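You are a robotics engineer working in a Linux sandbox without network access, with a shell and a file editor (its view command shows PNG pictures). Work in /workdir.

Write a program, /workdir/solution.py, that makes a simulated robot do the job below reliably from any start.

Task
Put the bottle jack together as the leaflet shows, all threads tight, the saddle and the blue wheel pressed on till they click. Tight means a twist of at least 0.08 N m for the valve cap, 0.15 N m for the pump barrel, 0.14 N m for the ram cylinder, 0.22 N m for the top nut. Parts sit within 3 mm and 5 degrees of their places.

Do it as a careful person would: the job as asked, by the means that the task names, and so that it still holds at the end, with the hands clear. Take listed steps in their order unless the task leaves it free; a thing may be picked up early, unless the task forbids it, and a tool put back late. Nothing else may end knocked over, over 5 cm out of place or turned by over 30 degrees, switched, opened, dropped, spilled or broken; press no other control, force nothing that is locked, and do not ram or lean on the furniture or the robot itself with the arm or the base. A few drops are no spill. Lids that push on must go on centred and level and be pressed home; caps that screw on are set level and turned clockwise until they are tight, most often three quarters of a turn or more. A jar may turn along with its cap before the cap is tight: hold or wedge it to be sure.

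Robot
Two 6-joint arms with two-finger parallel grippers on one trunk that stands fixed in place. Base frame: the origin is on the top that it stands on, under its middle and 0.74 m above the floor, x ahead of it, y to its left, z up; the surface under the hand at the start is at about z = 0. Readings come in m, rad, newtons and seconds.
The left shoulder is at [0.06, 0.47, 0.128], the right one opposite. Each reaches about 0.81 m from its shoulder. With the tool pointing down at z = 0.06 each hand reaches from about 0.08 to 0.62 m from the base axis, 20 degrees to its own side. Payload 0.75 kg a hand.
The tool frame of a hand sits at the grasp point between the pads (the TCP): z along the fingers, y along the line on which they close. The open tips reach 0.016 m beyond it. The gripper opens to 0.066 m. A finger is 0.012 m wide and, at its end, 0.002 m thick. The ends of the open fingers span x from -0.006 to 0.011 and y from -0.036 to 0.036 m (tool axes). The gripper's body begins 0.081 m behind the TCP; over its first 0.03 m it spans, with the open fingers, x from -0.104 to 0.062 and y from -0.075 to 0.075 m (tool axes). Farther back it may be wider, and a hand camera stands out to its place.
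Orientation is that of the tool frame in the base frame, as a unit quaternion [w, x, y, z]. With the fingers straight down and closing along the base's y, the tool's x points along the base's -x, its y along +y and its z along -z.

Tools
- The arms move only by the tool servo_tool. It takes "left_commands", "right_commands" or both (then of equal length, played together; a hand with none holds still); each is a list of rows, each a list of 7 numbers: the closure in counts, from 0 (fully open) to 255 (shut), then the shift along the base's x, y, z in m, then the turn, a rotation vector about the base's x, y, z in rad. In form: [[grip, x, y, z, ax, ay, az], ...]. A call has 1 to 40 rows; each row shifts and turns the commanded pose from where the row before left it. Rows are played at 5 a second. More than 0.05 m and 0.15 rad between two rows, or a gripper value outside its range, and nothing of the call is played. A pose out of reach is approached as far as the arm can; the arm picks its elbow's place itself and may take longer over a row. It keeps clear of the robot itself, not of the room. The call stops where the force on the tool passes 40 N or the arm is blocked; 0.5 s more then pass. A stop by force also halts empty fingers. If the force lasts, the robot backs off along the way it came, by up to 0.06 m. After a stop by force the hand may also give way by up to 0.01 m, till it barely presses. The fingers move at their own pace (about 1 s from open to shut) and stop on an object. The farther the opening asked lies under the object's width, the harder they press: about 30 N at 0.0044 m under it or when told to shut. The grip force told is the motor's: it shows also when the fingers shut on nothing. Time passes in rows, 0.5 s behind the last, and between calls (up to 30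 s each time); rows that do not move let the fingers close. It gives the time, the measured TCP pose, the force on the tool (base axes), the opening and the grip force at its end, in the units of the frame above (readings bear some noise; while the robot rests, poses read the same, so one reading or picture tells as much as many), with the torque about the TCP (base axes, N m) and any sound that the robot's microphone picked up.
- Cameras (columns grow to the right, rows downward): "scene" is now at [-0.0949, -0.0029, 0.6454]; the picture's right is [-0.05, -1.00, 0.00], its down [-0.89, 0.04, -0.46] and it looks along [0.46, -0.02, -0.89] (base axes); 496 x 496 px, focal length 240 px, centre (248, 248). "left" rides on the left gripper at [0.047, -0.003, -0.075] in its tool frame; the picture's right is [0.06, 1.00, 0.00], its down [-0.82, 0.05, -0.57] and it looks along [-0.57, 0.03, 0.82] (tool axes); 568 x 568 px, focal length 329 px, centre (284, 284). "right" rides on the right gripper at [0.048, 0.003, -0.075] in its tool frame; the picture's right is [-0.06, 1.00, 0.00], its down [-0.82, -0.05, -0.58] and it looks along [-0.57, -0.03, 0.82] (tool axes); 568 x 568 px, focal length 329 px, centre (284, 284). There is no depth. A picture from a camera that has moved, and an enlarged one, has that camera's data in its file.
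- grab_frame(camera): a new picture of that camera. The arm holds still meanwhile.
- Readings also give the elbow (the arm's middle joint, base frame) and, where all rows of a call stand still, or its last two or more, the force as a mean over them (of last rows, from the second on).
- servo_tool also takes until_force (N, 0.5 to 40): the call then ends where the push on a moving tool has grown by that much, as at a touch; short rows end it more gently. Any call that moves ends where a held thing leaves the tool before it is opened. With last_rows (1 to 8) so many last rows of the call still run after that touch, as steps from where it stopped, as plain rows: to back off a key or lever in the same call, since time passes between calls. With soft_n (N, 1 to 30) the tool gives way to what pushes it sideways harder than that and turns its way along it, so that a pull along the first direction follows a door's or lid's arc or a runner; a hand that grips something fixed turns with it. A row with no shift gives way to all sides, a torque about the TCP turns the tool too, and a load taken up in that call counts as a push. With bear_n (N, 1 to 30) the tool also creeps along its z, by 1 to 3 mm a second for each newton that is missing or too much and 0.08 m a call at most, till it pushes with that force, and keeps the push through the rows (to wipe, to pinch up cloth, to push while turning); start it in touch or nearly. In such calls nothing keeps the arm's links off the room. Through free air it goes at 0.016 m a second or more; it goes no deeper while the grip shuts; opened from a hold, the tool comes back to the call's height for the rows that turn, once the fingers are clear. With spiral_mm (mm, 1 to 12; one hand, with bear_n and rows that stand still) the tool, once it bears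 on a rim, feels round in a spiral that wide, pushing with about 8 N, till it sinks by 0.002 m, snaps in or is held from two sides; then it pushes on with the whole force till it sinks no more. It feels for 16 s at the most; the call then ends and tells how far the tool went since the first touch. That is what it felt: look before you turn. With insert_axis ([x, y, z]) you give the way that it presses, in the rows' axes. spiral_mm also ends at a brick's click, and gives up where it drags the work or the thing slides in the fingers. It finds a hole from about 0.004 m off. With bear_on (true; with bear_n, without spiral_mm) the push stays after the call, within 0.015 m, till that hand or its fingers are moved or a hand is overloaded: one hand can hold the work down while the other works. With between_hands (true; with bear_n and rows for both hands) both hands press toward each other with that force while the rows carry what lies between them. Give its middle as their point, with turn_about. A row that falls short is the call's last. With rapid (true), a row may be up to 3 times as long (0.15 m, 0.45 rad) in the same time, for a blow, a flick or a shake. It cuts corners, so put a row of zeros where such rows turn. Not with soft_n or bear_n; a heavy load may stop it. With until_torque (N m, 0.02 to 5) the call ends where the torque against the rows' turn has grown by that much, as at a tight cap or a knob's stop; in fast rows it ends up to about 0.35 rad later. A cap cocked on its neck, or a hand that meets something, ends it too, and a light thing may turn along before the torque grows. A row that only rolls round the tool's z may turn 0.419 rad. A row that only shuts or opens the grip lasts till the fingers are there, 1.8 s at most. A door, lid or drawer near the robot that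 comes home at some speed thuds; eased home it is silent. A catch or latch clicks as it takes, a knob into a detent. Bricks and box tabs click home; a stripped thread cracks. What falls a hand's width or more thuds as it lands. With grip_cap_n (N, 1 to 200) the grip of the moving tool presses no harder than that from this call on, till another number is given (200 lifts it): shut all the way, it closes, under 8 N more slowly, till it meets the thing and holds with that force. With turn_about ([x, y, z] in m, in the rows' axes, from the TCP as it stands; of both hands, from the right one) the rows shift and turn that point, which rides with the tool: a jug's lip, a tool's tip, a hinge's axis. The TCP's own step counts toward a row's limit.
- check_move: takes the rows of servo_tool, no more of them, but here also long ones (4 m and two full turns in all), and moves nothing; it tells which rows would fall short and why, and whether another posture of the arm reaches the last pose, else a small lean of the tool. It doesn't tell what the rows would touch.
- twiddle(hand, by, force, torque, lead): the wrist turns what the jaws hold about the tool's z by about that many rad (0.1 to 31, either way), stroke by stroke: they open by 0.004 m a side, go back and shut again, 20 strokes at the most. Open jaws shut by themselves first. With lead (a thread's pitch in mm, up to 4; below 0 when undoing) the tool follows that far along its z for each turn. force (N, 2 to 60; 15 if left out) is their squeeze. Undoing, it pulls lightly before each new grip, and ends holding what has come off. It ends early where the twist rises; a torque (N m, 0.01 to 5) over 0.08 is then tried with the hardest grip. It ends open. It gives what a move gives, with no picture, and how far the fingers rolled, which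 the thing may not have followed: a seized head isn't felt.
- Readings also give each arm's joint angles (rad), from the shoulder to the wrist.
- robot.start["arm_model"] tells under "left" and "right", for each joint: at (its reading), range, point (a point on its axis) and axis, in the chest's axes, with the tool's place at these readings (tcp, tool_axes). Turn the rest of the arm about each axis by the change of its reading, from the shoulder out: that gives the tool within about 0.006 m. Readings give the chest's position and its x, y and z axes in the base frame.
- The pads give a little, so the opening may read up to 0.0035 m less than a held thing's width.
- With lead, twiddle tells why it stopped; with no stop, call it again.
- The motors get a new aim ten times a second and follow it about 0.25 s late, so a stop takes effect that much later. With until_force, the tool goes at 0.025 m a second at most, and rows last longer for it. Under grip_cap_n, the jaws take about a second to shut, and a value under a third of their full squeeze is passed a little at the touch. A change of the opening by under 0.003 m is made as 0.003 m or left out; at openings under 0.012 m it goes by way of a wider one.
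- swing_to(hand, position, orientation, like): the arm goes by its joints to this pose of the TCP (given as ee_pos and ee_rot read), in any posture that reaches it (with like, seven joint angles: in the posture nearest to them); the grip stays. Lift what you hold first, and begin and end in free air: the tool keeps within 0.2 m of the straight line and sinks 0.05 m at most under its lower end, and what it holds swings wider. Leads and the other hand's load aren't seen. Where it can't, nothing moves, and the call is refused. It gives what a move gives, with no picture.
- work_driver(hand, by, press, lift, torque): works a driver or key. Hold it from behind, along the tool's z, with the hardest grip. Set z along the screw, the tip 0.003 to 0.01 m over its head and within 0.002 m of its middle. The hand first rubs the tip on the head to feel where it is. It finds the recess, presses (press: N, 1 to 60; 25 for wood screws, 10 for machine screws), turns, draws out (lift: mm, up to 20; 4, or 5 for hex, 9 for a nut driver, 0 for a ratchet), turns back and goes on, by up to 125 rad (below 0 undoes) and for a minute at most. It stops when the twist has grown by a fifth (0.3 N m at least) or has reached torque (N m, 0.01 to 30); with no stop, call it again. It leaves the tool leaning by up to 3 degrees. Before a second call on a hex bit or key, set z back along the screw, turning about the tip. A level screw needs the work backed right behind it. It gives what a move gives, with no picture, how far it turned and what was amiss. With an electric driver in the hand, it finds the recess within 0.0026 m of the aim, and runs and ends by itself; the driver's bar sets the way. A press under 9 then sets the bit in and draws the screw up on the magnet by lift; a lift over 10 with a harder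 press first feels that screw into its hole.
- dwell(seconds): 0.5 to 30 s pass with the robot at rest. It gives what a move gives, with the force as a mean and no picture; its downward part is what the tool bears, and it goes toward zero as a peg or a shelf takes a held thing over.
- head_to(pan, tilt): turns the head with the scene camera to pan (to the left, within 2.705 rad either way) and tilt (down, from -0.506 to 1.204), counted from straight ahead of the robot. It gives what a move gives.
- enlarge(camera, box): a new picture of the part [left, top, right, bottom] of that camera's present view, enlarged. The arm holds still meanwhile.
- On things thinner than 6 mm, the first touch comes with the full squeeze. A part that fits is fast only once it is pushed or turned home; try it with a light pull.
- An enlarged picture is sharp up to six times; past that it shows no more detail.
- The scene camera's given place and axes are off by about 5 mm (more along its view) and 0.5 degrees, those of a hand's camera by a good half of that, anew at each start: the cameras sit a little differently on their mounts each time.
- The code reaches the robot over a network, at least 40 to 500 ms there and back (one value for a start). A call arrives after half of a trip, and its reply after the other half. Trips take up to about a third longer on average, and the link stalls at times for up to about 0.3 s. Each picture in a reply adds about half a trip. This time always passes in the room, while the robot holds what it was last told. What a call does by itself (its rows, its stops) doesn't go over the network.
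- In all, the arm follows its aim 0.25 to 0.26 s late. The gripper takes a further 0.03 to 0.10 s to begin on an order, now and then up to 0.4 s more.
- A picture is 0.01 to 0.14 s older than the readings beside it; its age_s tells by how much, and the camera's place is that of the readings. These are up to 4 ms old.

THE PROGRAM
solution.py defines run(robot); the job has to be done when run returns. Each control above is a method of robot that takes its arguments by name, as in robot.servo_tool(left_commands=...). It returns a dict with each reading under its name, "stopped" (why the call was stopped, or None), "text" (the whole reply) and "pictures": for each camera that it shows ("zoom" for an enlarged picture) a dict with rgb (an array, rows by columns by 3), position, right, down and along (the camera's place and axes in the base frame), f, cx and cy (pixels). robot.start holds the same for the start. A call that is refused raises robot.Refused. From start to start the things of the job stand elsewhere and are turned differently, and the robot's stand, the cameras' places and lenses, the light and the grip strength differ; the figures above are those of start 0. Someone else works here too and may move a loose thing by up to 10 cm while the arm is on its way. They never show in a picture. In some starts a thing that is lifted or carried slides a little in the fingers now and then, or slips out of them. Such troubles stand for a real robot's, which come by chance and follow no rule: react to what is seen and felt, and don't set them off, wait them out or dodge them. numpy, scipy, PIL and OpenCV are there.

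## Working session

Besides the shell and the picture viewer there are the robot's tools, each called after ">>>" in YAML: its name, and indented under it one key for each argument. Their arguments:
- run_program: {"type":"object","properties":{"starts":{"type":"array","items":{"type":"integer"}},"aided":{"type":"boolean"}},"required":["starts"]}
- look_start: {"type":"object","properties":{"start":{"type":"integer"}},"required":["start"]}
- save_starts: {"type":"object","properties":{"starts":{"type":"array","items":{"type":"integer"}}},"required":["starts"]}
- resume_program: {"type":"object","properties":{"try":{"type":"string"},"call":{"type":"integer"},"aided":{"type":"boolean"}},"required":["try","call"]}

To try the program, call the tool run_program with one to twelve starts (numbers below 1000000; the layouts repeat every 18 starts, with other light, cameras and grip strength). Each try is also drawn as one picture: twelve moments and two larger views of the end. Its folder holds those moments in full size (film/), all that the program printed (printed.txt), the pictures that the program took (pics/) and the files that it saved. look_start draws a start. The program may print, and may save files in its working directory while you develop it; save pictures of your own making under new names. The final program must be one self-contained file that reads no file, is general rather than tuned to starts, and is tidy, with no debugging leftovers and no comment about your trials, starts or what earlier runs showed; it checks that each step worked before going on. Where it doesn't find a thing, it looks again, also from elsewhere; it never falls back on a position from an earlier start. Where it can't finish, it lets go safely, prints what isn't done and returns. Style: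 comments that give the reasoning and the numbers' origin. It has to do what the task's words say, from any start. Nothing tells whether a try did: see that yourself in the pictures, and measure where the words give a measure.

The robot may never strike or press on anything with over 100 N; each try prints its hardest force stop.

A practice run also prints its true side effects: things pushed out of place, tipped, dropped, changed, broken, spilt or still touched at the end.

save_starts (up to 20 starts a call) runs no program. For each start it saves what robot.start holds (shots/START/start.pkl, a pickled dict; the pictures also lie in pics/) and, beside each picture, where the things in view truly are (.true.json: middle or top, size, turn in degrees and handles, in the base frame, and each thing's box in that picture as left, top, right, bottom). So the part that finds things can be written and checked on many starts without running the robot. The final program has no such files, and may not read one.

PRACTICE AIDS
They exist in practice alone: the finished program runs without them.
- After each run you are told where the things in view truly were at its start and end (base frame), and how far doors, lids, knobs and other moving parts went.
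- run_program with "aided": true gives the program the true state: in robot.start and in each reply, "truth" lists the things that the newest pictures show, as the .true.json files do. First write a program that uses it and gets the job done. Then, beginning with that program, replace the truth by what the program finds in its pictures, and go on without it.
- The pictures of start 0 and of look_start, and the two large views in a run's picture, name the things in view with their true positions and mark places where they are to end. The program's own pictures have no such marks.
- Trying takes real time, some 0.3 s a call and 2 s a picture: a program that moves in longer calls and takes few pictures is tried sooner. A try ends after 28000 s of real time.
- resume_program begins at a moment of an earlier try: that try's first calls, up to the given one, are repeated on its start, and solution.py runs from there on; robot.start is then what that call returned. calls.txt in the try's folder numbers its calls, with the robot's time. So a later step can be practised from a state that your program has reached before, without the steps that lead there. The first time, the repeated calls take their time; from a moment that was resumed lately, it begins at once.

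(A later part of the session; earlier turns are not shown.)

```bash
cd /workdir/dev; cat m6*.py m7*.py
```

```text
# ---------------------------------------------------------------- keeping clear

def link_solid(a, b, radius):
    length = np.linalg.norm(b - a)
    return rod(FINGER, radius, -30, length / MM + 30, at=a / MM, rot=swing(Z, (b - a) / length))


def arm_bodies(arm):
    elbow, wrist, T = links(arm.shoulder, arm.q)
    return [(PALM + finger_solids(round(arm.width / MM)), T),
            ([link_solid(arm.shoulder[:3, 3], elbow, 60), link_solid(elbow, wrist, 40)], np.eye(4))]


# The mast with its foot, and the arms' pedestals.
STAND = [rod(FINGER, 50, 0, 55), box(FINGER, -200, 32, -32, 32, 0, 700),
         *(rod(FINGER, radius, 0, top, at=(60, y, 0)) for y in (470, -470) for radius, top in ((103, 20), (76, 100), (66, 170)))]


@functools.lru_cache(64)
def hand_skin(width):
    """Points on the hand in the tool's axes, each with the room that it wants beyond that of the tips."""
    points = np.vstack([s.skin((3.5 if k % 4 == 0 else 8) * MM) for k, s in enumerate(finger_solids(width))]
                       + [s.skin(12 * MM) for s in PALM])
    return points, np.interp(points[:, 2], [-0.08, 0.0], [4 * MM, 0])


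class Room:
    """What an arm must keep clear of: the table, the robot's stand and a list of bodies."""

    def __init__(self, arm, bodies):
        self.shoulder = arm.shoulder
        self.solids = [(solid, inv(T)) for solids, T in [(STAND, np.eye(4)), *bodies] for solid in solids]
        self.centres = np.array([carry(inv(back), solid.centre) for solid, back in self.solids])
        self.radii = np.array([solid.radius for solid, _ in self.solids])

    def gap(self, points, wants=0.0, enough=0.04, table=True):
        """The least distance of points from anything, less what each wants; at most enough."""
        wants = np.broadcast_to(wants, len(points))
        least = min(enough, np.min(points[:, 2] - wants)) if table else enough
        low, high = (points - wants[:, None]).min(axis=0), (points + wants[:, None]).max(axis=0)
        away = np.linalg.norm(self.centres - np.clip(self.centres, low, high), axis=1) - self.radii
        for k in np.argsort(away):
            if away[k] > max(least, 0):
                break
            solid, back = self.solids[k]
            least = min(least, np.min(solid.gaps(carry(back, points)) - wants))
        return least

    def clearance(self, q, width, load=None, enough=0.04, tips=True, table=True):
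        """How much room the arm has at these joint angles. load holds points that ride with the tool."""
        elbow, wrist, T = links(self.shoulder, q)
        points, wants = hand_skin(round(width / MM))
        if not tips:
            points, wants = points[points[:, 2] < 0], wants[points[:, 2] < 0]
        points = carry(T, points)
        least = self.gap(points, wants, enough, table)
        least = self.gap(np.linspace(elbow, wrist, 8), 0.045, least)
        if load is not None:
            least = self.gap(carry(T, load), 0, least)
        # With the wrist bent far, the bracket on the hand can meet the arm's own forearm.
        # That needs no margin, so its gap counts tenfold.
        back = unit(elbow - wrist)
        nearest = wrist + np.maximum((points - wrist) @ back, 0.105)[:, None] * back
        least = min(least, 10 * (np.linalg.norm(points - nearest, axis=1).min() - 0.045))
        return least

    def way(self, start, goal, width, load=None, margin=0.025, steady=False):
        """Joint angles that lead from start to goal through free air, or None. Two trees of free
        steps grow toward each other from the ends. Near an end that has less room than the margin,
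        so much less is asked. A steady way tilts the hand no more than its ends ask for."""
        ends = [(q, min(self.clearance(q, width, load), margin) - 1.5 * MM) for q in (start, goal)]
        # How far the hand gets by a radian of each joint, roughly.
        lever = np.array([0.5, 0.5, 0.4, 0.2, 0.25, 0.1])
        spare = min(0, leeway(start), leeway(goal)) - 0.01

        def leg(a, b):
            shares = np.linspace(0, 1, int(np.linalg.norm((b - a) * lever) / 0.012) + 2)
            if not steady:
                return a + np.outer(shares, b - a)
            A, B = tool_at(self.shoulder, a), tool_at(self.shoulder, b)
            return np.array([joints_for(self.shoulder, between(A, B, share)) for share in shares])

        def free(a, b):
            steps = leg(a, b)
            if min(map(leeway, steps)) < spare or np.abs(np.diff(steps, axis=0)).max() > 0.5:
                return False
            for k in sorted(range(1, len(steps)), key=lambda k: -(k & -k)):
                need = min(margin, *(room + 0.15 * np.linalg.norm((steps[k] - end) * lever) for end, room in ends))
                if self.clearance(steps[k], width, load, need) < need:
                    return False
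            return True

        def shortened(way):
            for _ in range(2):
                legs = [leg(a, b) for a, b in zip(way, way[1:])]
                way = [q for steps in legs for q in (steps[0], steps[len(steps) // 2])] + [way[-1]]
                short, k = [way[0]], 0
                while k < len(way) - 1:
                    k = next((j for j in range(len(way) - 1, k + 1, -1) if free(way[k], way[j])), k + 1)
                    short.append(way[k])
                way = short
            return np.vstack([leg(a, b)[1:] for a, b in zip(way, way[1:])])

        if free(start, goal):
            return leg(start, goal)[1:]
        chance = np.random.default_rng(0)
        trees = [[(start, None)], [(goal, None)]]
        for n in range(600):
            mine, other = trees[n % 2], trees[1 - n % 2]
            centre = between(tool_at(self.shoulder, mine[0][0]), tool_at(self.shoulder, other[0][0]), chance.random() ** 2)
            spread = 0.03 + n * 0.0004
            T = shifted(centre, chance.normal(size=3) * spread + Z * 2 * spread)
            if steady:
                q = joints_for(self.shoulder, pose(T[:3, 3], turn(Z * chance.normal() * 12 * spread) @ T[:3, :3]))
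            else:
                q = np.clip(joints_for(self.shoulder, T) + chance.normal(size=6) * spread * [0, 1, 1, 2, 4, 4], LOWEST, HIGHEST)
            nodes = [min(tree, key=lambda node: np.linalg.norm((node[0] - q) * lever)) for tree in (mine, other)]
            if leeway(q) >= 0 and free(nodes[0][0], q):
                mine.append((q, nodes[0]))
                if free(nodes[1][0], q):
                    way = [q]
                    for node in nodes:
                        way.reverse()
                        while node:
                            way.append(node[0])
                            node = node[1]
                    return shortened(way if n % 2 == 0 else way[::-1])
        return None


# ---------------------------------------------------------------- the bench and what is on it

class Thing:
    def __init__(self, kind, T):
        self.kind, self.T = kind, T
        self.fitted = []   # the solids of the parts that have been put on it
        self.either_way = kind in EITHER_WAY

    @property
    def solids(self):
        return SHAPE[self.kind] + self.fitted

    @property
    def body(self):
        return self.solids, self.T

    @property
    def centre(self):
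        return carry(self.T, middle(SHAPE[self.kind]))

    def overlaps(self, other):
        points = carry(inv(other.T) @ self.T, np.vstack([skin_of(self.kind), middle(SHAPE[self.kind])]))
        return min(solid.gaps(points).min() for solid in SHAPE[other.kind]) < -1.5 * MM


@functools.lru_cache(None)
def skin_of(kind):
    return np.vstack([solid.skin(8 * MM) for solid in SHAPE[kind]])


def seen_by(pic, bodies):
    return [(solids, inv(pic.T) @ T) for solids, T in bodies]


def heavy(arm):
    return arm.load is not None and arm.load[0].kind in HEAVY


def upright(T):
    """The pose on the table that is nearest to T."""
    return pose([*T[:2, 3], 0], Z * yaw_of(T))


# Where a hand waits: outside the scene camera's view of the table.
PARKED = {side: joints_for(T, pose((0.25, T[1, 3], 0.28), DOWN)) for side, T in SHOULDER.items()}
# How far these are apt to be off, as the task gives it: the six joints, the camera's place and turn,
# and the shoulder's place and tilt.
ARM_DOUBT = np.array([2 * DEG] * 6 + [2.5 * MM] * 3 + [0.35 * DEG] * 3 + [2.5 * MM] * 3 + [0.45 * DEG] * 2)


def with_errors(arm, errors):
    """The joints' offsets, the camera's mount and the shoulder's pose for such a list of errors."""
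    return errors[:6], nudged(arm.told_mount, errors[6:12]), nudged(SHOULDER[arm.side], [*errors[12:], 0])


def camera_at(arm, read, errors):
    offsets, mount, shoulder = with_errors(arm, errors)
    return tool_at(shoulder, read + offsets) @ mount


class Bench:
    """What is known of the table, and the ways to look at it and to move over it."""

    def __init__(self, robot):
        self.robot = robot
        self.arms = {side: Arm(robot, side) for side in SHOULDER}
        self.base = Thing("base", None)
        self.loose = []
        self.fixtures = []
        self.to_fit = list(STEPS)
        self.placed = False              # whether the first of those parts has been left on its seat
        self.scene_error = np.zeros(3)   # by how much the scene camera misplaces things
        self.last_seen = None            # where the part was that went missing last

    def other(self, arm):
        return next(other for other in self.arms.values() if other is not arm)

    def bodies(self, without=()):
        return [thing.body for thing in [self.base, *self.loose, *self.fixtures] if thing.T is not None and thing not in without]

    def robot_bodies(self):
        return [(STAND, np.eye(4))] + [body for arm in self.arms.values() for body in arm_bodies(arm)]

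    def missing(self):
        """The kinds of the parts that are still to be fitted and are not known to be anywhere."""
        wanted = collections.Counter(seat.kind for seat in self.to_fit[self.placed:])
        wanted.subtract(thing.kind for thing in self.loose + [arm.load[0] for arm in self.arms.values() if arm.load])
        return list(wanted.elements())

    def room(self, arm, without=()):
        bodies = self.bodies(without) + arm_bodies(self.other(arm))
        # The head makes out the ram by its top alone, and can't before the leaflet or the wall.
        if "ram" in self.missing():
            bodies.append(([box(FINGER, -130, 300, -700, 700, 0, 140)], self.fixtures[0].T))
        return Room(arm, bodies)

    def travel(self, arm, q, margin=0.025):
        """Bring an arm through free air to these joint angles; the less room there is, the slower.
        A heavy part would swivel between the fingers if the hand were to tilt on the way."""
        load = carry(arm.load[1], skin_of(arm.load[0].kind)) if arm.load else None
        room = self.room(arm)
        for steady in (True, False)[not heavy(arm):]:
            for share, speed in ((1, 0.03), (0.5, 0.02), (0.25, 0.012)):
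                way = room.way(arm.q, q, arm.width, load, margin * share, steady)
                if way is not None:
                    log("travel", arm.side, steady, share, len(way)) if share < 1 or heavy(arm) else None
                    return arm.follow(way, speed)
        raise Trouble("there is no free way for the %s arm" % arm.side)

    @staticmethod
    def parked(arm):
        return np.linalg.norm((arm.T - tool_at(arm.shoulder, PARKED[arm.side]))[:3, 3]) < 0.05

    def park(self, *arms):
        for arm in arms:
            if not self.parked(arm):
                place = tool_at(arm.shoulder, PARKED[arm.side])[:3, 3]
                turned = (arm.joints(pose(place, turn(Z * yaw) @ arm.T[:3, :3])) for yaw in np.arange(0, FULL, 0.3))
                self.travel(arm, max(turned, key=leeway) if heavy(arm) else PARKED[arm.side])

    def views_of(self, arm, aim, near, far):
        """Joint angles from which the hand looks down at a point from so far, with the line of sight."""
        chance = np.random.default_rng(1)
        for _ in range(400):
            rot = turn(np.r_[chance.normal(size=2) * 0.45, 0]) @ turn(Z * chance.uniform(-np.pi, np.pi)) @ DOWN
            # The point is to be a little above the picture's middle, where the fingers don't hide it.
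            point = carry(arm.mount, unit([0, -0.3, 1]) * chance.uniform(near, far))
            q, sight = arm.joints(pose(aim - rot @ point, rot)), rot @ unit(point - arm.mount[:3, 3])
            if leeway(q) > 0 and sight[2] < -0.6:
                yield q, sight

    def go_and_look(self, arm, aim, far, along=-Z):
        """A picture of a point by that hand, taken as nearly along a direction as can be, or None."""
        self.park(self.other(arm))
        room = self.room(arm)
        for q, _ in sorted(self.views_of(arm, aim, far, far + 0.04),
                           key=lambda view: np.linalg.norm(view[1] - along) + 0.08 * np.abs(view[0] - arm.q).sum()):
            if room.clearance(q, OPEN) > 0.025:
                self.travel(arm, q)
                return arm.look()
        return None

    def nearer_arm(self, point):
        return self.arms["left" if point[1] > 0 else "right"]

    # ------------------------------------------------------------ finding things

    def overview(self):
        """The table as the scene camera sees it: as a whole, and put together from enlarged parts."""
        shot = self.robot.grab_frame(camera="scene")["pictures"]["scene"]
        side, size = int(0.5 * shot["f"]), shot["rgb"].shape[1]
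        tiles = []
        for row, columns in enumerate(([-1.5, -0.5, 0.5], [-2, -1, 0, 1])):
            top = int(shot["cy"] - 0.46 * shot["f"]) + row * side
            for column in columns:
                left = int(np.clip(shot["cx"] + column * side, 0, size - side))
                tiles.append(self.robot.enlarge(camera="scene", box=[left, top, left + side, top + side])["pictures"]["zoom"])
        pics = Picture(shot), mosaic(tiles)
        for pic in pics:
            pic.T = shifted(pic.T, -self.scene_error)
        return pics

    def hidden(self, pic, thing):
        """The share of a thing that lies behind others, or outside the picture."""
        points = carry(inv(pic.T) @ thing.T, skin_of(thing.kind))
        far = cast(seen_by(pic, self.robot_bodies() + self.bodies(without=[thing])), unit(points))[0]
        pixels = pic.pixels(points)
        return np.mean((far < np.linalg.norm(points, axis=1)) | ~pic.inside(pixels) | ~pic.colours(pixels[None])[0].any(axis=1))

    def take_stock(self, pic, any_rest):
        """Add to the loose things those of the missing ones that the picture shows."""
        known = self.bodies() + self.robot_bodies()
        free = open_table(pic, known)
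        found = [(score, Thing(kind, T)) for kind in sorted(set(self.missing()))
                 for score, T in sightings(pic, SHAPE[kind], MAIN_HUE.get(kind, GREY), RESTS[kind][:None if any_rest else 1],
                                           free, seen_by(pic, known))]
        for score, thing in sorted(found, key=lambda sighting: -sighting[0]):
            if (score > 0.66 and thing.kind in self.missing() and self.hidden(pic, thing) < 0.6
                    and not any(thing.overlaps(t) or t.overlaps(thing) for t in self.loose)):
                self.loose.append(thing)
                thing.score = score  # DEV
        log("stock", self.missing(), pic=pic, things=[(t.kind, t.T, getattr(t, "score", 0)) for t in self.loose], base=self.base.T)

    def find_base(self, pic):
        free = open_table(pic, self.robot_bodies() + [self.fixtures[0].body])
        found = sightings(pic, self.base.solids, RED, RESTS["base"], free)
        log("base found", [round(score, 2) for score, _ in found[:3]])
        if not found or found[0][0] < 0.55:
            raise Trouble("the base is not to be seen")
        self.base.T = found[0][1]

    def survey(self):
        """Clear the view, find the leaflet, the base and the parts, and learn the arms' errors."""
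        # The hands start over everything, and the straight way to the side leads up and off the leaflet.
        for arm in self.arms.values():
            arm.line_to(tool_at(arm.shoulder, PARKED[arm.side]), speed=0.03)
        for pan, tilt in ((0, 1.05), (0.15, 1.0), (-0.15, 1.1)):
            self.robot.head_to(pan=pan, tilt=tilt)
            whole, close = self.overview()
            self.fixtures = [Thing("leaflet", find_leaflet(whole))]
            with contextlib.suppress(Trouble):
                self.find_base(close)
                break
        else:
            raise Trouble("the base is not to be seen")
        self.take_stock(close, any_rest=False)
        self.place_rack()
        seen = self.base.T
        self.calibrate()
        # The hands now know the base's place better than the head's camera does. More than
        # that camera can be off by means that the base has been moved meanwhile.
        if np.linalg.norm((seen - self.base.T)[:3, 3]) < 0.02:
            self.scene_error = (seen - self.base.T)[:3, 3]
        for thing in self.loose + self.fixtures:
            thing.T = shifted(thing.T, -self.scene_error)
        self.search(any_rest=False)

    def still_there(self, pic, thing):
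        """Whether the picture shows a thing at its place, give or take the camera's error, or can't tell."""
        others = seen_by(pic, self.robot_bodies() + self.bodies(without=[thing]))
        reach = 0.015 * pic.f / np.linalg.norm(thing.centre - pic.T[:3, 3])
        return self.hidden(pic, thing) > 0.4 or settle(pic, thing.solids, thing.T, reach, others)[0] > 0.6

    def refresh(self):
        """Look the table over again with the head, for whatever has been moved or has fallen."""
        self.park(*self.arms.values())
        pic = self.overview()[1]
        base_stays = self.still_there(pic, self.base)
        gone = [thing for thing in self.loose if not self.still_there(pic, thing)]
        log("refresh", base_stays, [thing.kind for thing in gone])
        self.loose = [thing for thing in self.loose if thing not in gone]
        if not base_stays:
            self.find_base(pic)
        self.take_stock(pic, any_rest=True)

    def search(self, any_rest):
        """Look over the table with the hands for what is missing, nearest to where it was last."""
        spots = [np.array([x, y, 0]) for y in (0.37, 0.13, -0.13, -0.37) for x in (0.48, 0.3, 0.12)]
        if self.last_seen is not None:
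            spots.sort(key=lambda spot: np.linalg.norm(spot - self.last_seen))
        for spot in spots:
            pic = self.go_and_look(self.nearer_arm(spot), spot, 0.3) if self.missing() else None
            if pic is not None:
                self.take_stock(pic, any_rest)
        self.place_rack()

    def place_rack(self):
        """The rack has the table's colour, so its pose is taken from the three rings on it."""
        rings = [thing for thing in self.loose if thing.kind in ("seal", "washer") and thing.T[2, 3] > 0.01]
        for count in (3, 2) if len(self.fixtures) == 1 else ():
            trials = []
            for spots, some in itertools.product(itertools.permutations(RACK, count), itertools.combinations(rings, count)):
                if all(ring.kind == kind for ring, (kind, _) in zip(some, spots)):
                    model, seen = np.array([at for _, at in spots]) * MM, np.array([ring.centre for ring in some])
                    (x, y, _), (u, v, _) = (model - model.mean(axis=0)).T, (seen - seen.mean(axis=0)).T
                    T = pose(seen.mean(axis=0) * [1, 1, 0], Z * np.arctan2(x @ v - y @ u, x @ u + y @ v)) @ pose(-model.mean(axis=0))
                    trials.append((np.abs(carry(T, model) - seen)[:, :2].max(), T))
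            miss, T = min(trials, key=lambda trial: trial[0], default=(np.inf, None))
            if miss < 0.01:
                return self.fixtures.append(Thing("rack", T))

    # ------------------------------------------------------------ the base, and the arms' errors

    def base_in(self, pic, arm):
        """The base's pose in the camera's axes and how sure that is, when it may be centimetres
        and several degrees from where it is thought to be."""
        solids, best = self.base.solids, (0, None, None)
        others = seen_by(pic, self.bodies(without=[self.base])) + arm.in_view()
        for roll in (0, -5 * DEG, 5 * DEG):
            T = inv(pic.T) @ self.base.T
            sight = unit(carry(T, middle(solids)))
            T = pose(rot=sight * roll) @ T
            T = pose(rot=swing(sight, pic.rays(best_shift(pic, solids, T, 0.25 * pic.f, others)[1]))) @ T
            for reach in (20, 10, 5):
                T, share, info = fit(pic, solids, T, [0.015] * 3 + [0.1] * 3, others, reach)
            if share > best[0]:
                best = share, T, info
            if share > 0.6:
                break
        return best

    def measure_base(self):
        """Take the base's place anew from a look by the nearer hand."""
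        arm = self.nearer_arm(self.base.centre)
        pic = self.go_and_look(arm, self.base.centre, 0.25)
        share, seen, _ = self.base_in(pic, arm) if pic else (0, None, None)
        log("measure base", share, share and step_between(self.base.T, pic.T @ seen) * ([1e3] * 3 + [1 / DEG] * 3))
        if share > 0.4:
            self.base.T = upright(pic.T @ seen)

    def telling_views(self, arm, count):
        """Joint angles from which the base is seen so as to tell the most about the arm's errors."""
        room, offers = self.room(arm), []
        for far in (0.27, 0.34):
            for q, _ in self.views_of(arm, carry(self.base.T, [0, 0, 0.03]), far - 0.08, far) if len(offers) < 2 * count else ():
                if room.clearance(q, OPEN, enough=0.05) > 0.045:
                    camera = camera_at(arm, q, 0 * ARM_DOUBT)
                    J = np.array([step_between(camera, camera_at(arm, q, 1e-4 * e)) / 1e-4 for e in np.eye(len(ARM_DOUBT))])
                    J = np.c_[J.T, step_map(inv(self.base.T) @ camera)[:, [0, 1, 5]]]
                    offers.append((q, J.T @ np.diag(1 / np.square([0.5 * MM] * 3 + [0.003] * 3)) @ J))
        known, chosen = np.diag(1 / np.r_[ARM_DOUBT, [0.02] * 3] ** 2), []
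        for _ in range(min(count, len(offers))):
            q, info = offers.pop(int(np.argmax([np.linalg.slogdet(known + info)[1] for _, info in offers])))
            known, chosen = known + info, chosen + [q]
        return sorted(chosen, key=lambda q: q[5])

    def solve_arms(self, views):
        """The arms' errors and the base's poses that explain the views, and what is left unexplained. A view
        is (arm, angles as read, the base in the camera's axes, weights, number of the base's place)."""
        guess, size = self.base.T, 2 * len(ARM_DOUBT)
        doubt = np.r_[ARM_DOUBT, ARM_DOUBT, [0.1, 0.1, 1] * (views[-1][4] + 1)]

        def unpack(x):
            x = x * doubt
            return (dict(zip(self.arms.values(), x[:size].reshape(2, -1))),
                    [nudged(guess, [dx, dy, 0, 0, 0, yaw]) for dx, dy, yaw in x[size:].reshape(-1, 3)])

        def misses(x):
            errors, bases = unpack(x)
            return np.concatenate([weights @ step_between(seen, inv(camera_at(arm, read, errors[arm])) @ bases[place])
                                   for arm, read, seen, weights, place in views] + [x])

        result = least_squares(misses, np.zeros(len(doubt)), method="lm", ftol=1e-4)
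        return *unpack(result.x), 2 * result.cost

    def calibrate(self):
        """Look at the base from several sides with each hand, and work out the arms' errors from that."""
        views, cost, place = [], 0, 0
        for arm in self.arms.values():
            for q in self.telling_views(arm, 7):
                self.travel(arm, q, margin=0.045)
                pic = arm.look()
                share, seen, info = self.base_in(pic, arm)
                log("view", arm.side, share, q, pic=pic, seen=seen)
                if share < 0.5:
                    self.park(arm)
                    self.find_base(self.overview()[1])
                    continue
                # The joints' readings have steps of 1.5 mrad, which bounds what a view can tell.
                floor = step_map(inv(seen)) @ np.diag([0.3 * MM] * 3 + [0.0012] * 3)
                weights = np.linalg.cholesky(np.linalg.inv(np.linalg.inv(info) + floor @ floor.T)).T
                result = self.solve_arms(views + [(arm, arm.read, seen, weights, place)])
                if result[2] > cost + 80:   # far more than the six numbers of a view may add: the base was moved
                    place += 1
                    result = self.solve_arms(views + [(arm, arm.read, seen, weights, place)])
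                views.append((arm, arm.read, seen, weights, place))
                errors, bases, cost = result
                self.base.T = bases[-1]
                for each in self.arms.values():
                    each.offsets, each.mount, each.shoulder = with_errors(each, errors[each])
                log("  cost", cost, place, arm.offsets / DEG, errors[arm][6:] * 1e3, self.base.T[:2, 3] * 1e3, yaw_of(self.base.T) / DEG)
            self.park(arm)
            if sum(view[0] is arm for view in views) < 4:
                raise Trouble("the %s hand does not see the base well" % arm.side)
```

```bash
cd /workdir/dev; cat m3*.py t_seal.py devhead.py mk.sh ed.py
```

```text
# ---------------------------------------------------------------- pictures and edges

class Picture:
    """One picture. T is the camera's pose, with x to the right, y down and z along the view."""

    def __init__(self, shot):
        self.raw = shot["rgb"]  # DEV
        self.rgb = cv2.GaussianBlur(shot["rgb"].astype(np.float32), (0, 0), 0.7)
        self.f, self.centre = shot["f"], np.array([shot["cx"], shot["cy"]]) - 0.5
        axes = Rotation.from_matrix(np.c_[shot["right"], shot["down"], shot["along"]])
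        self.T = pose(shot["position"], axes.as_matrix())
        self.size = np.array(self.rgb.shape[1::-1])
        self.hues, self.level = None, 100   # the pixels' classes and the table's brightness, once worked out

    def pixels(self, points):
        """Where points, given in the camera's axes, are in the picture."""
        return points[..., :2] / np.maximum(points[..., 2:], 1e-3) * self.f + self.centre

    def rays(self, pixels):
        flat = (np.asarray(pixels, float) - self.centre) / self.f
        return unit(np.concatenate([flat, np.ones(flat.shape[:-1] + (1,))], axis=-1))

    def inside(self, pixels, margin=3):
        return np.all((pixels > margin) & (pixels < self.size - 1 - margin), axis=-1)

    def colours(self, pixels):
        pixels = pixels.astype(np.float32)
        return cv2.remap(self.rgb, pixels[..., 0], pixels[..., 1], cv2.INTER_LINEAR,
                         borderMode=cv2.BORDER_REPLICATE)


class Outline:
    """The edges of one body that the camera should see, given what hides it."""

    def __init__(self, pic, solids, T, others=()):
        points, tangents = map(np.vstack, zip(*(s.edges(inv(T)[:3, 3]) for s in solids)))
        seen = carry(T, points)
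        at = pic.pixels(seen)
        along = pic.pixels(seen + 0.1 * MM * tangents @ T[:3, :3].T) - at
        # An edge that points at the camera has no direction in the picture.
        keep = np.flatnonzero(pic.inside(at) & (seen[:, 2] > 0.02)
                              & (np.linalg.norm(along, axis=1) > 0.2 * 0.1 * MM * pic.f / seen[:, 2]))
        at, normal = at[keep], unit(along[keep])[:, ::-1] * [1, -1]
        depth = np.linalg.norm(seen[keep], axis=1)
        aside = normal * (0.25 * MM * pic.f / depth)[:, None]
        bodies = [(solids, T), *others]
        (far0, own0, stuff0, n0), (far1, own1, stuff1, n1) = (
            cast(bodies, pic.rays(at + s * aside)) for s in (-1, 1))
        free0, free1 = far0 > depth - 2.5 * MM, far1 > depth - 2.5 * MM
        # Beside the outline of a round wall, the body itself comes well before the edge.
        visible = ((own0 == 0) & (free1 | free0 & (own1 == 0))) | ((own1 == 0) & free0)
        with np.errstate(invalid="ignore"):
            gap = np.abs(far0 - far1) > 3 * MM
        unlike = stuff0 != stuff1
        crease = np.sum(n0 * n1, axis=1) < np.cos(25 * DEG)
        use = visible & (unlike | gap | crease)
        self.index, self.points, self.normal = keep[use], points[keep[use]], normal[use]
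        self.sides = np.c_[stuff0, stuff1][use]
        # Faces of one stuff differ by shading alone, which is less sure than a change of stuff.
        self.weight = np.where(unlike, 1.0, np.where(gap, 0.6, 0.35))[use]


def contrast(pic, outline, at, reach):
    """How much of an edge there is at each step across the outline, within reach pixels.
    Shadows change brightness but hardly the hue, so a change of hue counts more."""
    steps = np.arange(-reach - 1, reach + 2)
    across = at[:, None] + steps[:, None] * outline.normal[:, None]
    along = (outline.normal[:, ::-1] * [1, -1])[:, None]
    rgb = sum(pic.colours(across + k * along) for k in (-1.2, 0, 1.2)) / 3
    change = (rgb[:, 2:] - rgb[:, :-2]) / 2
    mean = cv2.blur(rgb, (7, 1))[:, 1:-1]
    level = np.linalg.norm(mean, axis=2) + 25
    bright = np.sum(change * unit(mean), axis=2)
    hue = change - bright[..., None] * unit(mean)
    strength = np.sqrt(bright ** 2 + 6 * np.sum(hue ** 2, axis=2)) / level
    # Where red paint meets anything else, the redness must change the right way.
    sign = (outline.sides[:, 1] == RED).astype(float) - (outline.sides[:, 0] == RED)
    redder = 4 * (hue[..., 0] - hue[..., 1]) * sign[:, None] / level
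    return np.where(sign[:, None] != 0, np.clip(np.minimum(strength, redder), 0, None), strength)


def nearest_edges(strength, spread):
    """For each row the offset of the best edge, favouring near ones, and how sure it is."""
    reach = strength.shape[1] // 2
    left, mid, right = strength[:, :-2], strength[:, 1:-1], strength[:, 2:]
    steps = np.arange(1 - reach, reach)
    sure = mid / (mid + 0.04)
    merit = np.where((mid > left) & (mid >= right), sure * np.exp(-0.5 * (steps / spread) ** 2), 0)
    k = np.arange(len(mid)), merit.argmax(axis=1)
    fine = 0.5 * (left[k] - right[k]) / np.minimum(left[k] - 2 * mid[k] + right[k], -1e-9)
    return steps[k[1]] + np.clip(fine, -0.5, 0.5), np.where(merit[k] > 0, sure[k], 0) ** 2


def fit(pic, solids, T, doubt, others=(), reach=6, prior=None, axes=np.eye(4)):
    """Fit a body's pose in the camera's axes to the edges in the picture. doubt holds the standard
    deviations of its prior pose along and about axes, a frame given in its own. Gives the pose, the
    share of the outline that lies on edges, and the 6 x 6 information that the picture gave."""
    prior = T if prior is None else prior
    change = step_map(axes)
    stiff = change.T @ np.diag(1 / np.square(doubt)) @ change
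    info, share = np.zeros((6, 6)), 0.0
    for n, spread in enumerate(np.geomspace(max(reach / 2, 1.5), 1.5, 6)):
        if n % 3 == 0:
            outline = Outline(pic, solids, T, others)
            if len(outline.points) < 12:
                return T, 0.0, info
        at = pic.pixels(carry(T, outline.points))
        offset, sure = nearest_edges(contrast(pic, outline, at, int(2 * spread) + 2), spread)
        goal = np.sum(at * outline.normal, axis=1) + offset
        for _ in range(3):
            seen = carry(T, outline.points)
            miss = goal - np.sum(pic.pixels(seen) * outline.normal, axis=1)
            lever = np.c_[outline.normal, -np.sum(outline.normal * seen[:, :2], axis=1) / seen[:, 2]]
            lever = (lever * pic.f / seen[:, 2:]) @ T[:3, :3]
            J = np.c_[lever, np.cross(outline.points, lever)]
            # Neighbouring points err alike, so each counts as if it were unsure by 1.3 pixels and 0.3 mm.
            unsure = 1.3 ** 2 + (0.3 * MM * pic.f / seen[:, 2]) ** 2
            w = outline.weight * sure / (1 + (miss / (0.55 * spread)) ** 2) ** 2 / unsure
            info = (J.T * w) @ J
            T = nudged(T, np.linalg.solve(info + stiff, (J.T * w) @ miss + stiff @ step_between(T, prior)))
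        share = np.sum(outline.weight * np.sqrt(sure) * (np.abs(miss) < 1.3)) / np.sum(outline.weight)
    return T, share, info


def mosaic(shots):
    """One picture from enlarged parts of the same view."""
    cx, cy = max(s["cx"] for s in shots), max(s["cy"] for s in shots)
    corners = [(round(cx - s["cx"]), round(cy - s["cy"])) for s in shots]
    h, w = shots[0]["rgb"].shape[:2]
    rgb = np.zeros((max(y for _, y in corners) + h, max(x for x, _ in corners) + w, 3), np.uint8)
    for (x, y), shot in zip(corners, shots):
        rgb[y:y + h, x:x + w] = shot["rgb"]
    return Picture({**shots[0], "rgb": rgb, "cx": cx, "cy": cy})
from lib import *
from v import fitted
import glob,time
def lies(pic,base,seat,others):
    home=base@seat.T; trials=[]
    starts=[(np.eye(4),[0.6*MM,0.6*MM,2*MM,DEG,DEG,20*DEG]),(pose(Z*0.01),[1.5*MM,1.5*MM,2.5*MM,3*DEG,3*DEG,20*DEG])]
    starts+=[(pose(rot=Z*side)@pose((off*MM,0,3.5*MM),Y*tilt*DEG),[1.5*MM,1.5*MM,2.5*MM,3*DEG,3*DEG,20*DEG]) for off,tilt in ((2,8),(5.5,14)) for side in np.arange(0,FULL,FULL/6)]
    for start,doubt in starts:
        T=prior=home@start
        for reach in (8,4):
            T,share,_=fit(pic,SHAPE['seal'],T,doubt,others,reach,prior)
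        D=inv(home)@T
        trials.append((share,*(D[:3,3]*1e3),np.arccos(min(1,D[2,2]))/DEG))
    return np.array(trials[0]),np.array(max(trials))
for run in sys.argv[1:]:
    E=entries(run); L=open(glob.glob('/workdir/runs/'+run+'*/log.txt')[0]).read().split('\n')
    calls_=[(int(l[1:l.index(']')]),'before' if 'reach' in l else l.split('] ')[1][:13]) for l in L if 'reach over seal' in l or '] pressed' in l]
    for call,w in calls_:
        b=next((x for x in E if x['call']>=call and x['text'].startswith('base ') and 'Tc' in x),None)
        seat=STEPS[len(STEPS)-b['n']]
        if seat.kind!='seal': continue
        t=time.time()
        a,c=lies(b['pic'],b['Tc'],seat,[(fitted(b['n']),b['Tc']),(finger_solids(round(b['width']/MM)),inv(b['mount']))])
        print(run[-2:],b['call'],'top' if seat.T[2,3]>.1 else 'low','%-14s'%w,a.round(2),c.round(2))
print(time.time()-t)

# ---- dev only
import pickle, time, copy
LOG = []
np.set_printoptions(precision=2, suppress=True, linewidth=200)
def log(*a, **k):
    s = ' '.join(('%.3f' % x) if isinstance(x, (float, np.floating)) else str(x) for x in a)
    with open('log.txt', 'a') as f:
        f.write('[%d] ' % Spy.calls + s + '\n')
    if k:
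        k = {n: (packed(v) if isinstance(v, Picture) else v) for n, v in k.items()}
        with open('log.pkl', 'ab') as f:
            pickle.dump(dict(text=s, call=Spy.calls, **{'truth': Spy.truth, **k}), f)
def packed(p):
    return dict(rgb=p.raw, f=p.f, centre=p.centre, T=p.T, read=getattr(p, 'read', None))
class Spy:
    calls = 0
    t0 = time.time()
    truth = []
    def __init__(self, robot):
        self._r = robot; self.start = robot.start; self.Refused = robot.Refused
    def __getattr__(self, name):
        f = getattr(self._r, name)
        def g(**k):
            Spy.calls += 1
            if Spy.calls > 3600 or time.time() - Spy.t0 > 10000: raise SystemExit('dev guard')
            r = f(**k)
            if r.get('truth'): Spy.truth = r['truth']
            with open('calls.pkl', 'ab') as o: pickle.dump((Spy.calls, name, k, {n: v for n, v in r.items() if n not in ('pictures', 'truth', 'text')}), o)
            with open('replies.txt', 'a') as o:
                o.write('[%d] %s %s\n' % (Spy.calls, name, {n: (len(v) if 'commands' in n else v) for n, v in k.items()}))
                if name not in ('grab_frame', 'enlarge'):
                    side = k.get('hand') or ('left' if 'left_commands' in k else 'right')
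                    o.write('    ' + ' | '.join(l for l in r['text'].split('\n') if not l.startswith(('chest', 'head', 'left_' if side == 'right' else 'right_', side + '_j', side + '_el', side + '_ee_rot', side + ' joints'))) + '\n')
            return r
        return g
def save(job, name):
    st = dict(calls=Spy.calls, bench={k: v for k, v in job.__dict__.items() if k not in ('robot', 'arms')},
              arms={s: {k: v for k, v in a.__dict__.items() if k != 'robot'} for s, a in job.arms.items()})
    class P(pickle.Pickler):
        def persistent_id(self, o):
            if isinstance(o, type) and o.__name__ in ('Thing', 'Lathe', 'Block', 'Seat'): return ('cls', o.__name__)
            if isinstance(o, Arm): return ('arm', o.side)
    with open('state_%s.pkl' % name, 'wb') as f: P(f).dump(st)
    log('saved', name, 'wall %.0f cpu %.0f clock %.0f' % (time.time() - Spy.t0, time.process_time(), max(a.clock for a in job.arms.values())))
def restore(cls, robot, fn):
    job = cls.__new__(cls); job.robot = robot
    job.arms = {s: Arm.__new__(Arm) for s in SHOULDER}
    class U(pickle.Unpickler):
        def persistent_load(self, p): return globals()[p[1]] if p[0] == 'cls' else job.arms[p[1]]
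    st = U(open(fn, 'rb')).load()
    job.__dict__.update(st['bench']); Spy.calls = st['calls']
    for s, a in job.arms.items(): a.__dict__.update(st['arms'][s]); a.robot = robot
    return job

def truth_of(job, name):
    t = job.robot.grab_frame(camera='scene').get('truth', [])
    B = [x for x in t if x['name'] == 'jack base']
    if not B: return None
    B = pose([*B[0]['centre'][:2], 0], Z * B[0]['yaw'] * DEG)
    return [((carry(inv(B), x['centre']) * 1e3).round().tolist(), x['tilt'], x['yaw']) for x in t if name in x['name']]
def state(arm, tool, out, r=None):
    tip = arm.load[1][:3, 3]; d = carry(arm.T, tip) - carry(tool, tip)
    return 'left %.1f side %s tilt %s F %s w %.1f %s' % (d @ out * 1e3, (d - out * (d @ out)) * 1e3, turn_of(inv(tool) @ arm.T) / DEG, arm.force, arm.width * 1e3,
        '' if r is None else ' | '.join(l for l in r['text'].split('\n') if not l.startswith(('chest', 'head', 'left', 'right', 'clock'))))
def state2(arm, tool, out, r):
    d = arm.T[:3, 3] - tool[:3, 3]
    return 'left %.1f side %s rot %.0f F %s w %.1f %s' % (d @ out * 1e3, (d - out * (d @ out))[:2] * 1e3, turn_of(inv(tool) @ arm.T)[2] / DEG, arm.force, arm.width * 1e3,
        ' | '.join(l for l in r['text'].split('\n') if not l.startswith(('chest', 'head', 'left', 'right', 'clock'))))
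#!/bin/bash
# usage: mk.sh fresh|statefile [python run on job before work]  -> dev solution
cd /workdir/dev
if [ "$1" = fresh ]; then init="pass"; else init="job = restore(Job, job.robot, '/workdir/runs/$1')"; fi
cat > x_steps.py <<F


def begin(job):
    $init
    ${2:-pass}
    return job
F
./build.sh x_steps.py
def sub(fn,a,b,count=1):
    s=open(fn).read(); assert a in s,(fn,a); open(fn,'w').write(s.replace(a,b) if count==0 else s.replace(a,b,count))
def cut(fn,a,b,new):
    """replace from the start of a up to the start of b"""
    s=open(fn).read(); i=s.index(a); j=len(s) if b is None else s.index(b,i+1); open(fn,'w').write(s[:i]+new+s[j:])
```

```bash
cd /workdir; ls runs | tail -12; for r in runs/043*; do echo $r $(grep -h '\] seated' $r/log.txt | sed 's/.*seated //' | awk '{gsub(/[\[\]]/," "); printf "%s:%.2f/%.1f ", substr($1,1,4), $2, $3}'); done; grep -h '\] base ' runs/043*/log.txt | awk '$3<0.45' | head -30
```

```text
042_start38
042_start46
042_start49
042_start53
043_start54
043_start55
043_start58
043_start60
043_start62
043_start63
043_start67
043_start70
runs/043_start54 valv:0.76/-0.7 valv:0.61/-0.2 cap:0.15/-0.1 cap:0.35/0.5 cap:0.64/1.8 cap:0.65/0.6 cap:0.76/2.9 cap:0.63/-0.1 wash:0.54/0.6 barr:0.61/2.7 seal:0.64/0.6 cyli:0.78/-0.4 ram:0.65/-0.1 tank:0.76/0.6 seal:0.67/1.3 nut:0.78/0.2 whee:0.76/1.7 sadd:0.74/0.7 spri:0.66/-2.0 plun:0.72/0.5 leve:0.75/-1.3 pin:0.68/1.5 hand:0.45/0.1
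runs/043_start55 valv:0.58/-0.2 valv:0.62/-0.6 cap:0.68/-0.3 cap:0.64/-0.0 wash:0.64/0.7 barr:0.57/-0.2 barr:0.58/-0.5 barr:0.57/-0.7 seal:0.32/1.2 seal:0.33/1.1 seal:0.40/1.2 cyli:0.59/-0.3 ram:0.56/-0.2 tank:0.53/-0.3 seal:0.16/1.8 seal:0.18/1.3 seal:0.22/1.4 seal:0.16/1.3 seal:0.24/1.3 seal:0.14/1.2 seal:0.23/1.4 seal:0.23/1.0 seal:0.23/1.2 seal:0.22/0.9 seal:0.20/1.4 seal:0.21/1.6 seal:0.23/1.4
runs/043_start58 valv:0.67/-0.1 valv:0.54/0.0 cap:0.66/-0.5 cap:0.61/-0.6 wash:0.60/0.6 barr:0.71/-0.5 seal:0.68/-0.4 cyli:0.76/-0.5 ram:0.65/0.1 tank:0.41/-2.0 tank:0.62/-0.5 seal:0.30/-1.7 seal:0.35/3.0 seal:0.37/-2.8 nut:0.80/0.1 whee:0.80/-0.2 sadd:0.64/1.0 spri:0.76/-0.5 plun:0.77/0.7 leve:0.77/0.0 pin:0.72/2.2
runs/043_start60 valv:0.77/-0.4 valv:0.74/-0.6 cap:0.79/-0.4 cap:0.70/1.4 cap:0.73/-0.0 wash:0.62/0.6 barr:0.62/-0.6 barr:0.58/-0.5 seal:0.71/-0.9 cyli:0.72/-0.2 cyli:0.74/-0.3 ram:0.62/0.2 tank:0.66/-0.1 seal:0.24/-2.0 seal:0.30/-2.2 seal:0.26/-1.6 nut:0.43/3.5 nut:0.47/2.2 whee:0.68/0.7 sadd:0.60/0.7 spri:0.74/-0.9 plun:0.79/-0.6 leve:0.79/-0.3 pin:0.78/1.6
runs/043_start62 valv:0.68/-0.6 valv:0.51/0.1 cap:0.74/-0.3 cap:0.78/-0.1 wash:0.48/0.6 barr:0.66/-0.5 barr:0.63/-0.5 seal:0.70/2.4 cyli:0.78/-0.6 ram:0.58/0.4 tank:0.47/0.0 seal:0.53/-0.4 nut:0.79/0.7 whee:0.87/1.2 sadd:0.44/2.4 sadd:0.72/0.4 spri:0.70/-0.2 plun:0.74/-0.7 leve:0.77/-0.5 pin:0.77/2.1
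runs/043_start63 valv:0.78/-0.9 valv:0.53/-0.8 cap:0.74/-0.4 cap:0.74/0.3 wash:0.63/0.6 barr:0.66/-0.7 seal:0.66/-0.0 cyli:0.76/-0.1 ram:0.62/0.4 tank:0.62/-0.6 seal:0.72/0.1 nut:0.69/0.2 whee:0.73/1.4 sadd:0.70/0.6 spri:0.68/-0.1 plun:0.74/0.4 leve:0.74/-1.1 pin:0.74/2.7 hand:0.72/2.6
runs/043_start67 valv:0.57/0.2 valv:0.73/-0.4 cap:0.65/-0.5 cap:0.76/0.1
runs/043_start70 valv:0.56/0.4 valv:0.71/-0.6 cap:0.66/-0.3 cap:0.71/0.7 cap:0.67/0.5 wash:0.52/0.4 barr:0.67/-0.0 seal:0.18/-0.2 seal:0.24/-1.2 seal:0.35/-2.4 cyli:0.54/-0.7 cyli:0.75/-0.3 ram:0.68/-0.3 tank:0.51/-4.3 seal:0.18/0.1 seal:0.26/2.3 seal:0.19/-2.1 seal:0.19/0.8 seal:0.19/-2.1 seal:0.28/2.5 seal:0.18/-1.7 seal:0.16/0.9 seal:0.19/-2.1
[905] base 0.273 [-1.11  0.   -0.84  0.03  0.21  1.03]
[908] base 0.364 [-1.37  3.64  0.57 -0.09  0.13  0.66]
[391] base 0.307 [ 0.37  2.48  0.95 -0.1  -0.08  0.01]
[2048] base 0.250 [ 1.08  1.14  2.7  -0.05 -0.15 -0.2 ]
[334] base 0.255 [-0.1  -1.76 -0.44  0.03  0.02 -1.39]
[1867] base 0.000 [0. 0. 0. 0. 0. 0.]
[1912] base 0.000 [0. 0. 0. 0. 0. 0.]
[1956] base 0.000 [ 0. -0.  0.  0. -0. -0.]
[2000] base 0.000 [ 0. -0.  0. -0.  0.  0.]
[2045] base 0.000 [ 0.  0.  0. -0. -0. -0.]
[2091] base 0.000 [ 0. -0.  0.  0.  0. -0.]
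[1530] base 0.288 [ 1.18 -1.8   0.16 -0.15 -0.11  1.51]
[2534] base 0.000 [ 0. -0.  0. -0. -0. -0.]
[2609] base 0.000 [0. 0. 0. 0. 0. 0.]
[2655] base 0.000 [ 0.  0.  0. -0. -0.  0.]
[2698] base 0.000 [ 0. -0.  0. -0.  0.  0.]
[2743] base 0.000 [0. 0. 0. 0. 0. 0.]
[2203] base 0.000 [0. 0. 0. 0. 0. 0.]
[2249] base 0.000 [-0.  0.  0. -0.  0.  0.]
[2292] base 0.000 [ 0.  0.  0. -0. -0. -0.]
[2335] base 0.000 [ 0. -0.  0.  0. -0. -0.]
[2376] base 0.000 [ 0. -0.  0. -0. -0.  0.]
[2422] base 0.000 [ 0.  0.  0.  0.  0. -0.]
[297] base 0.307 [-1.28 -1.25  0.21 -0.01  0.12  0.26]
[520] base 0.233 [-1.12  0.58 -0.   -0.04  0.02  0.49]
[548] base 0.260 [-0.39 -0.56 -0.59 -0.07 -0.02  0.88]
[887] base 0.276 [ 1.2  -0.73 -0.18 -0.1  -0.01  1.25]
[1193] base 0.228 [-2.23  1.29 -4.75  0.35  0.28 -0.02]
[1196] base 0.192 [-0.43  0.62 -0.56  0.04 -0.    0.58]
[1199] base 0.221 [-3.11 -1.08 -2.39 -0.01  0.12 -0.04]
```

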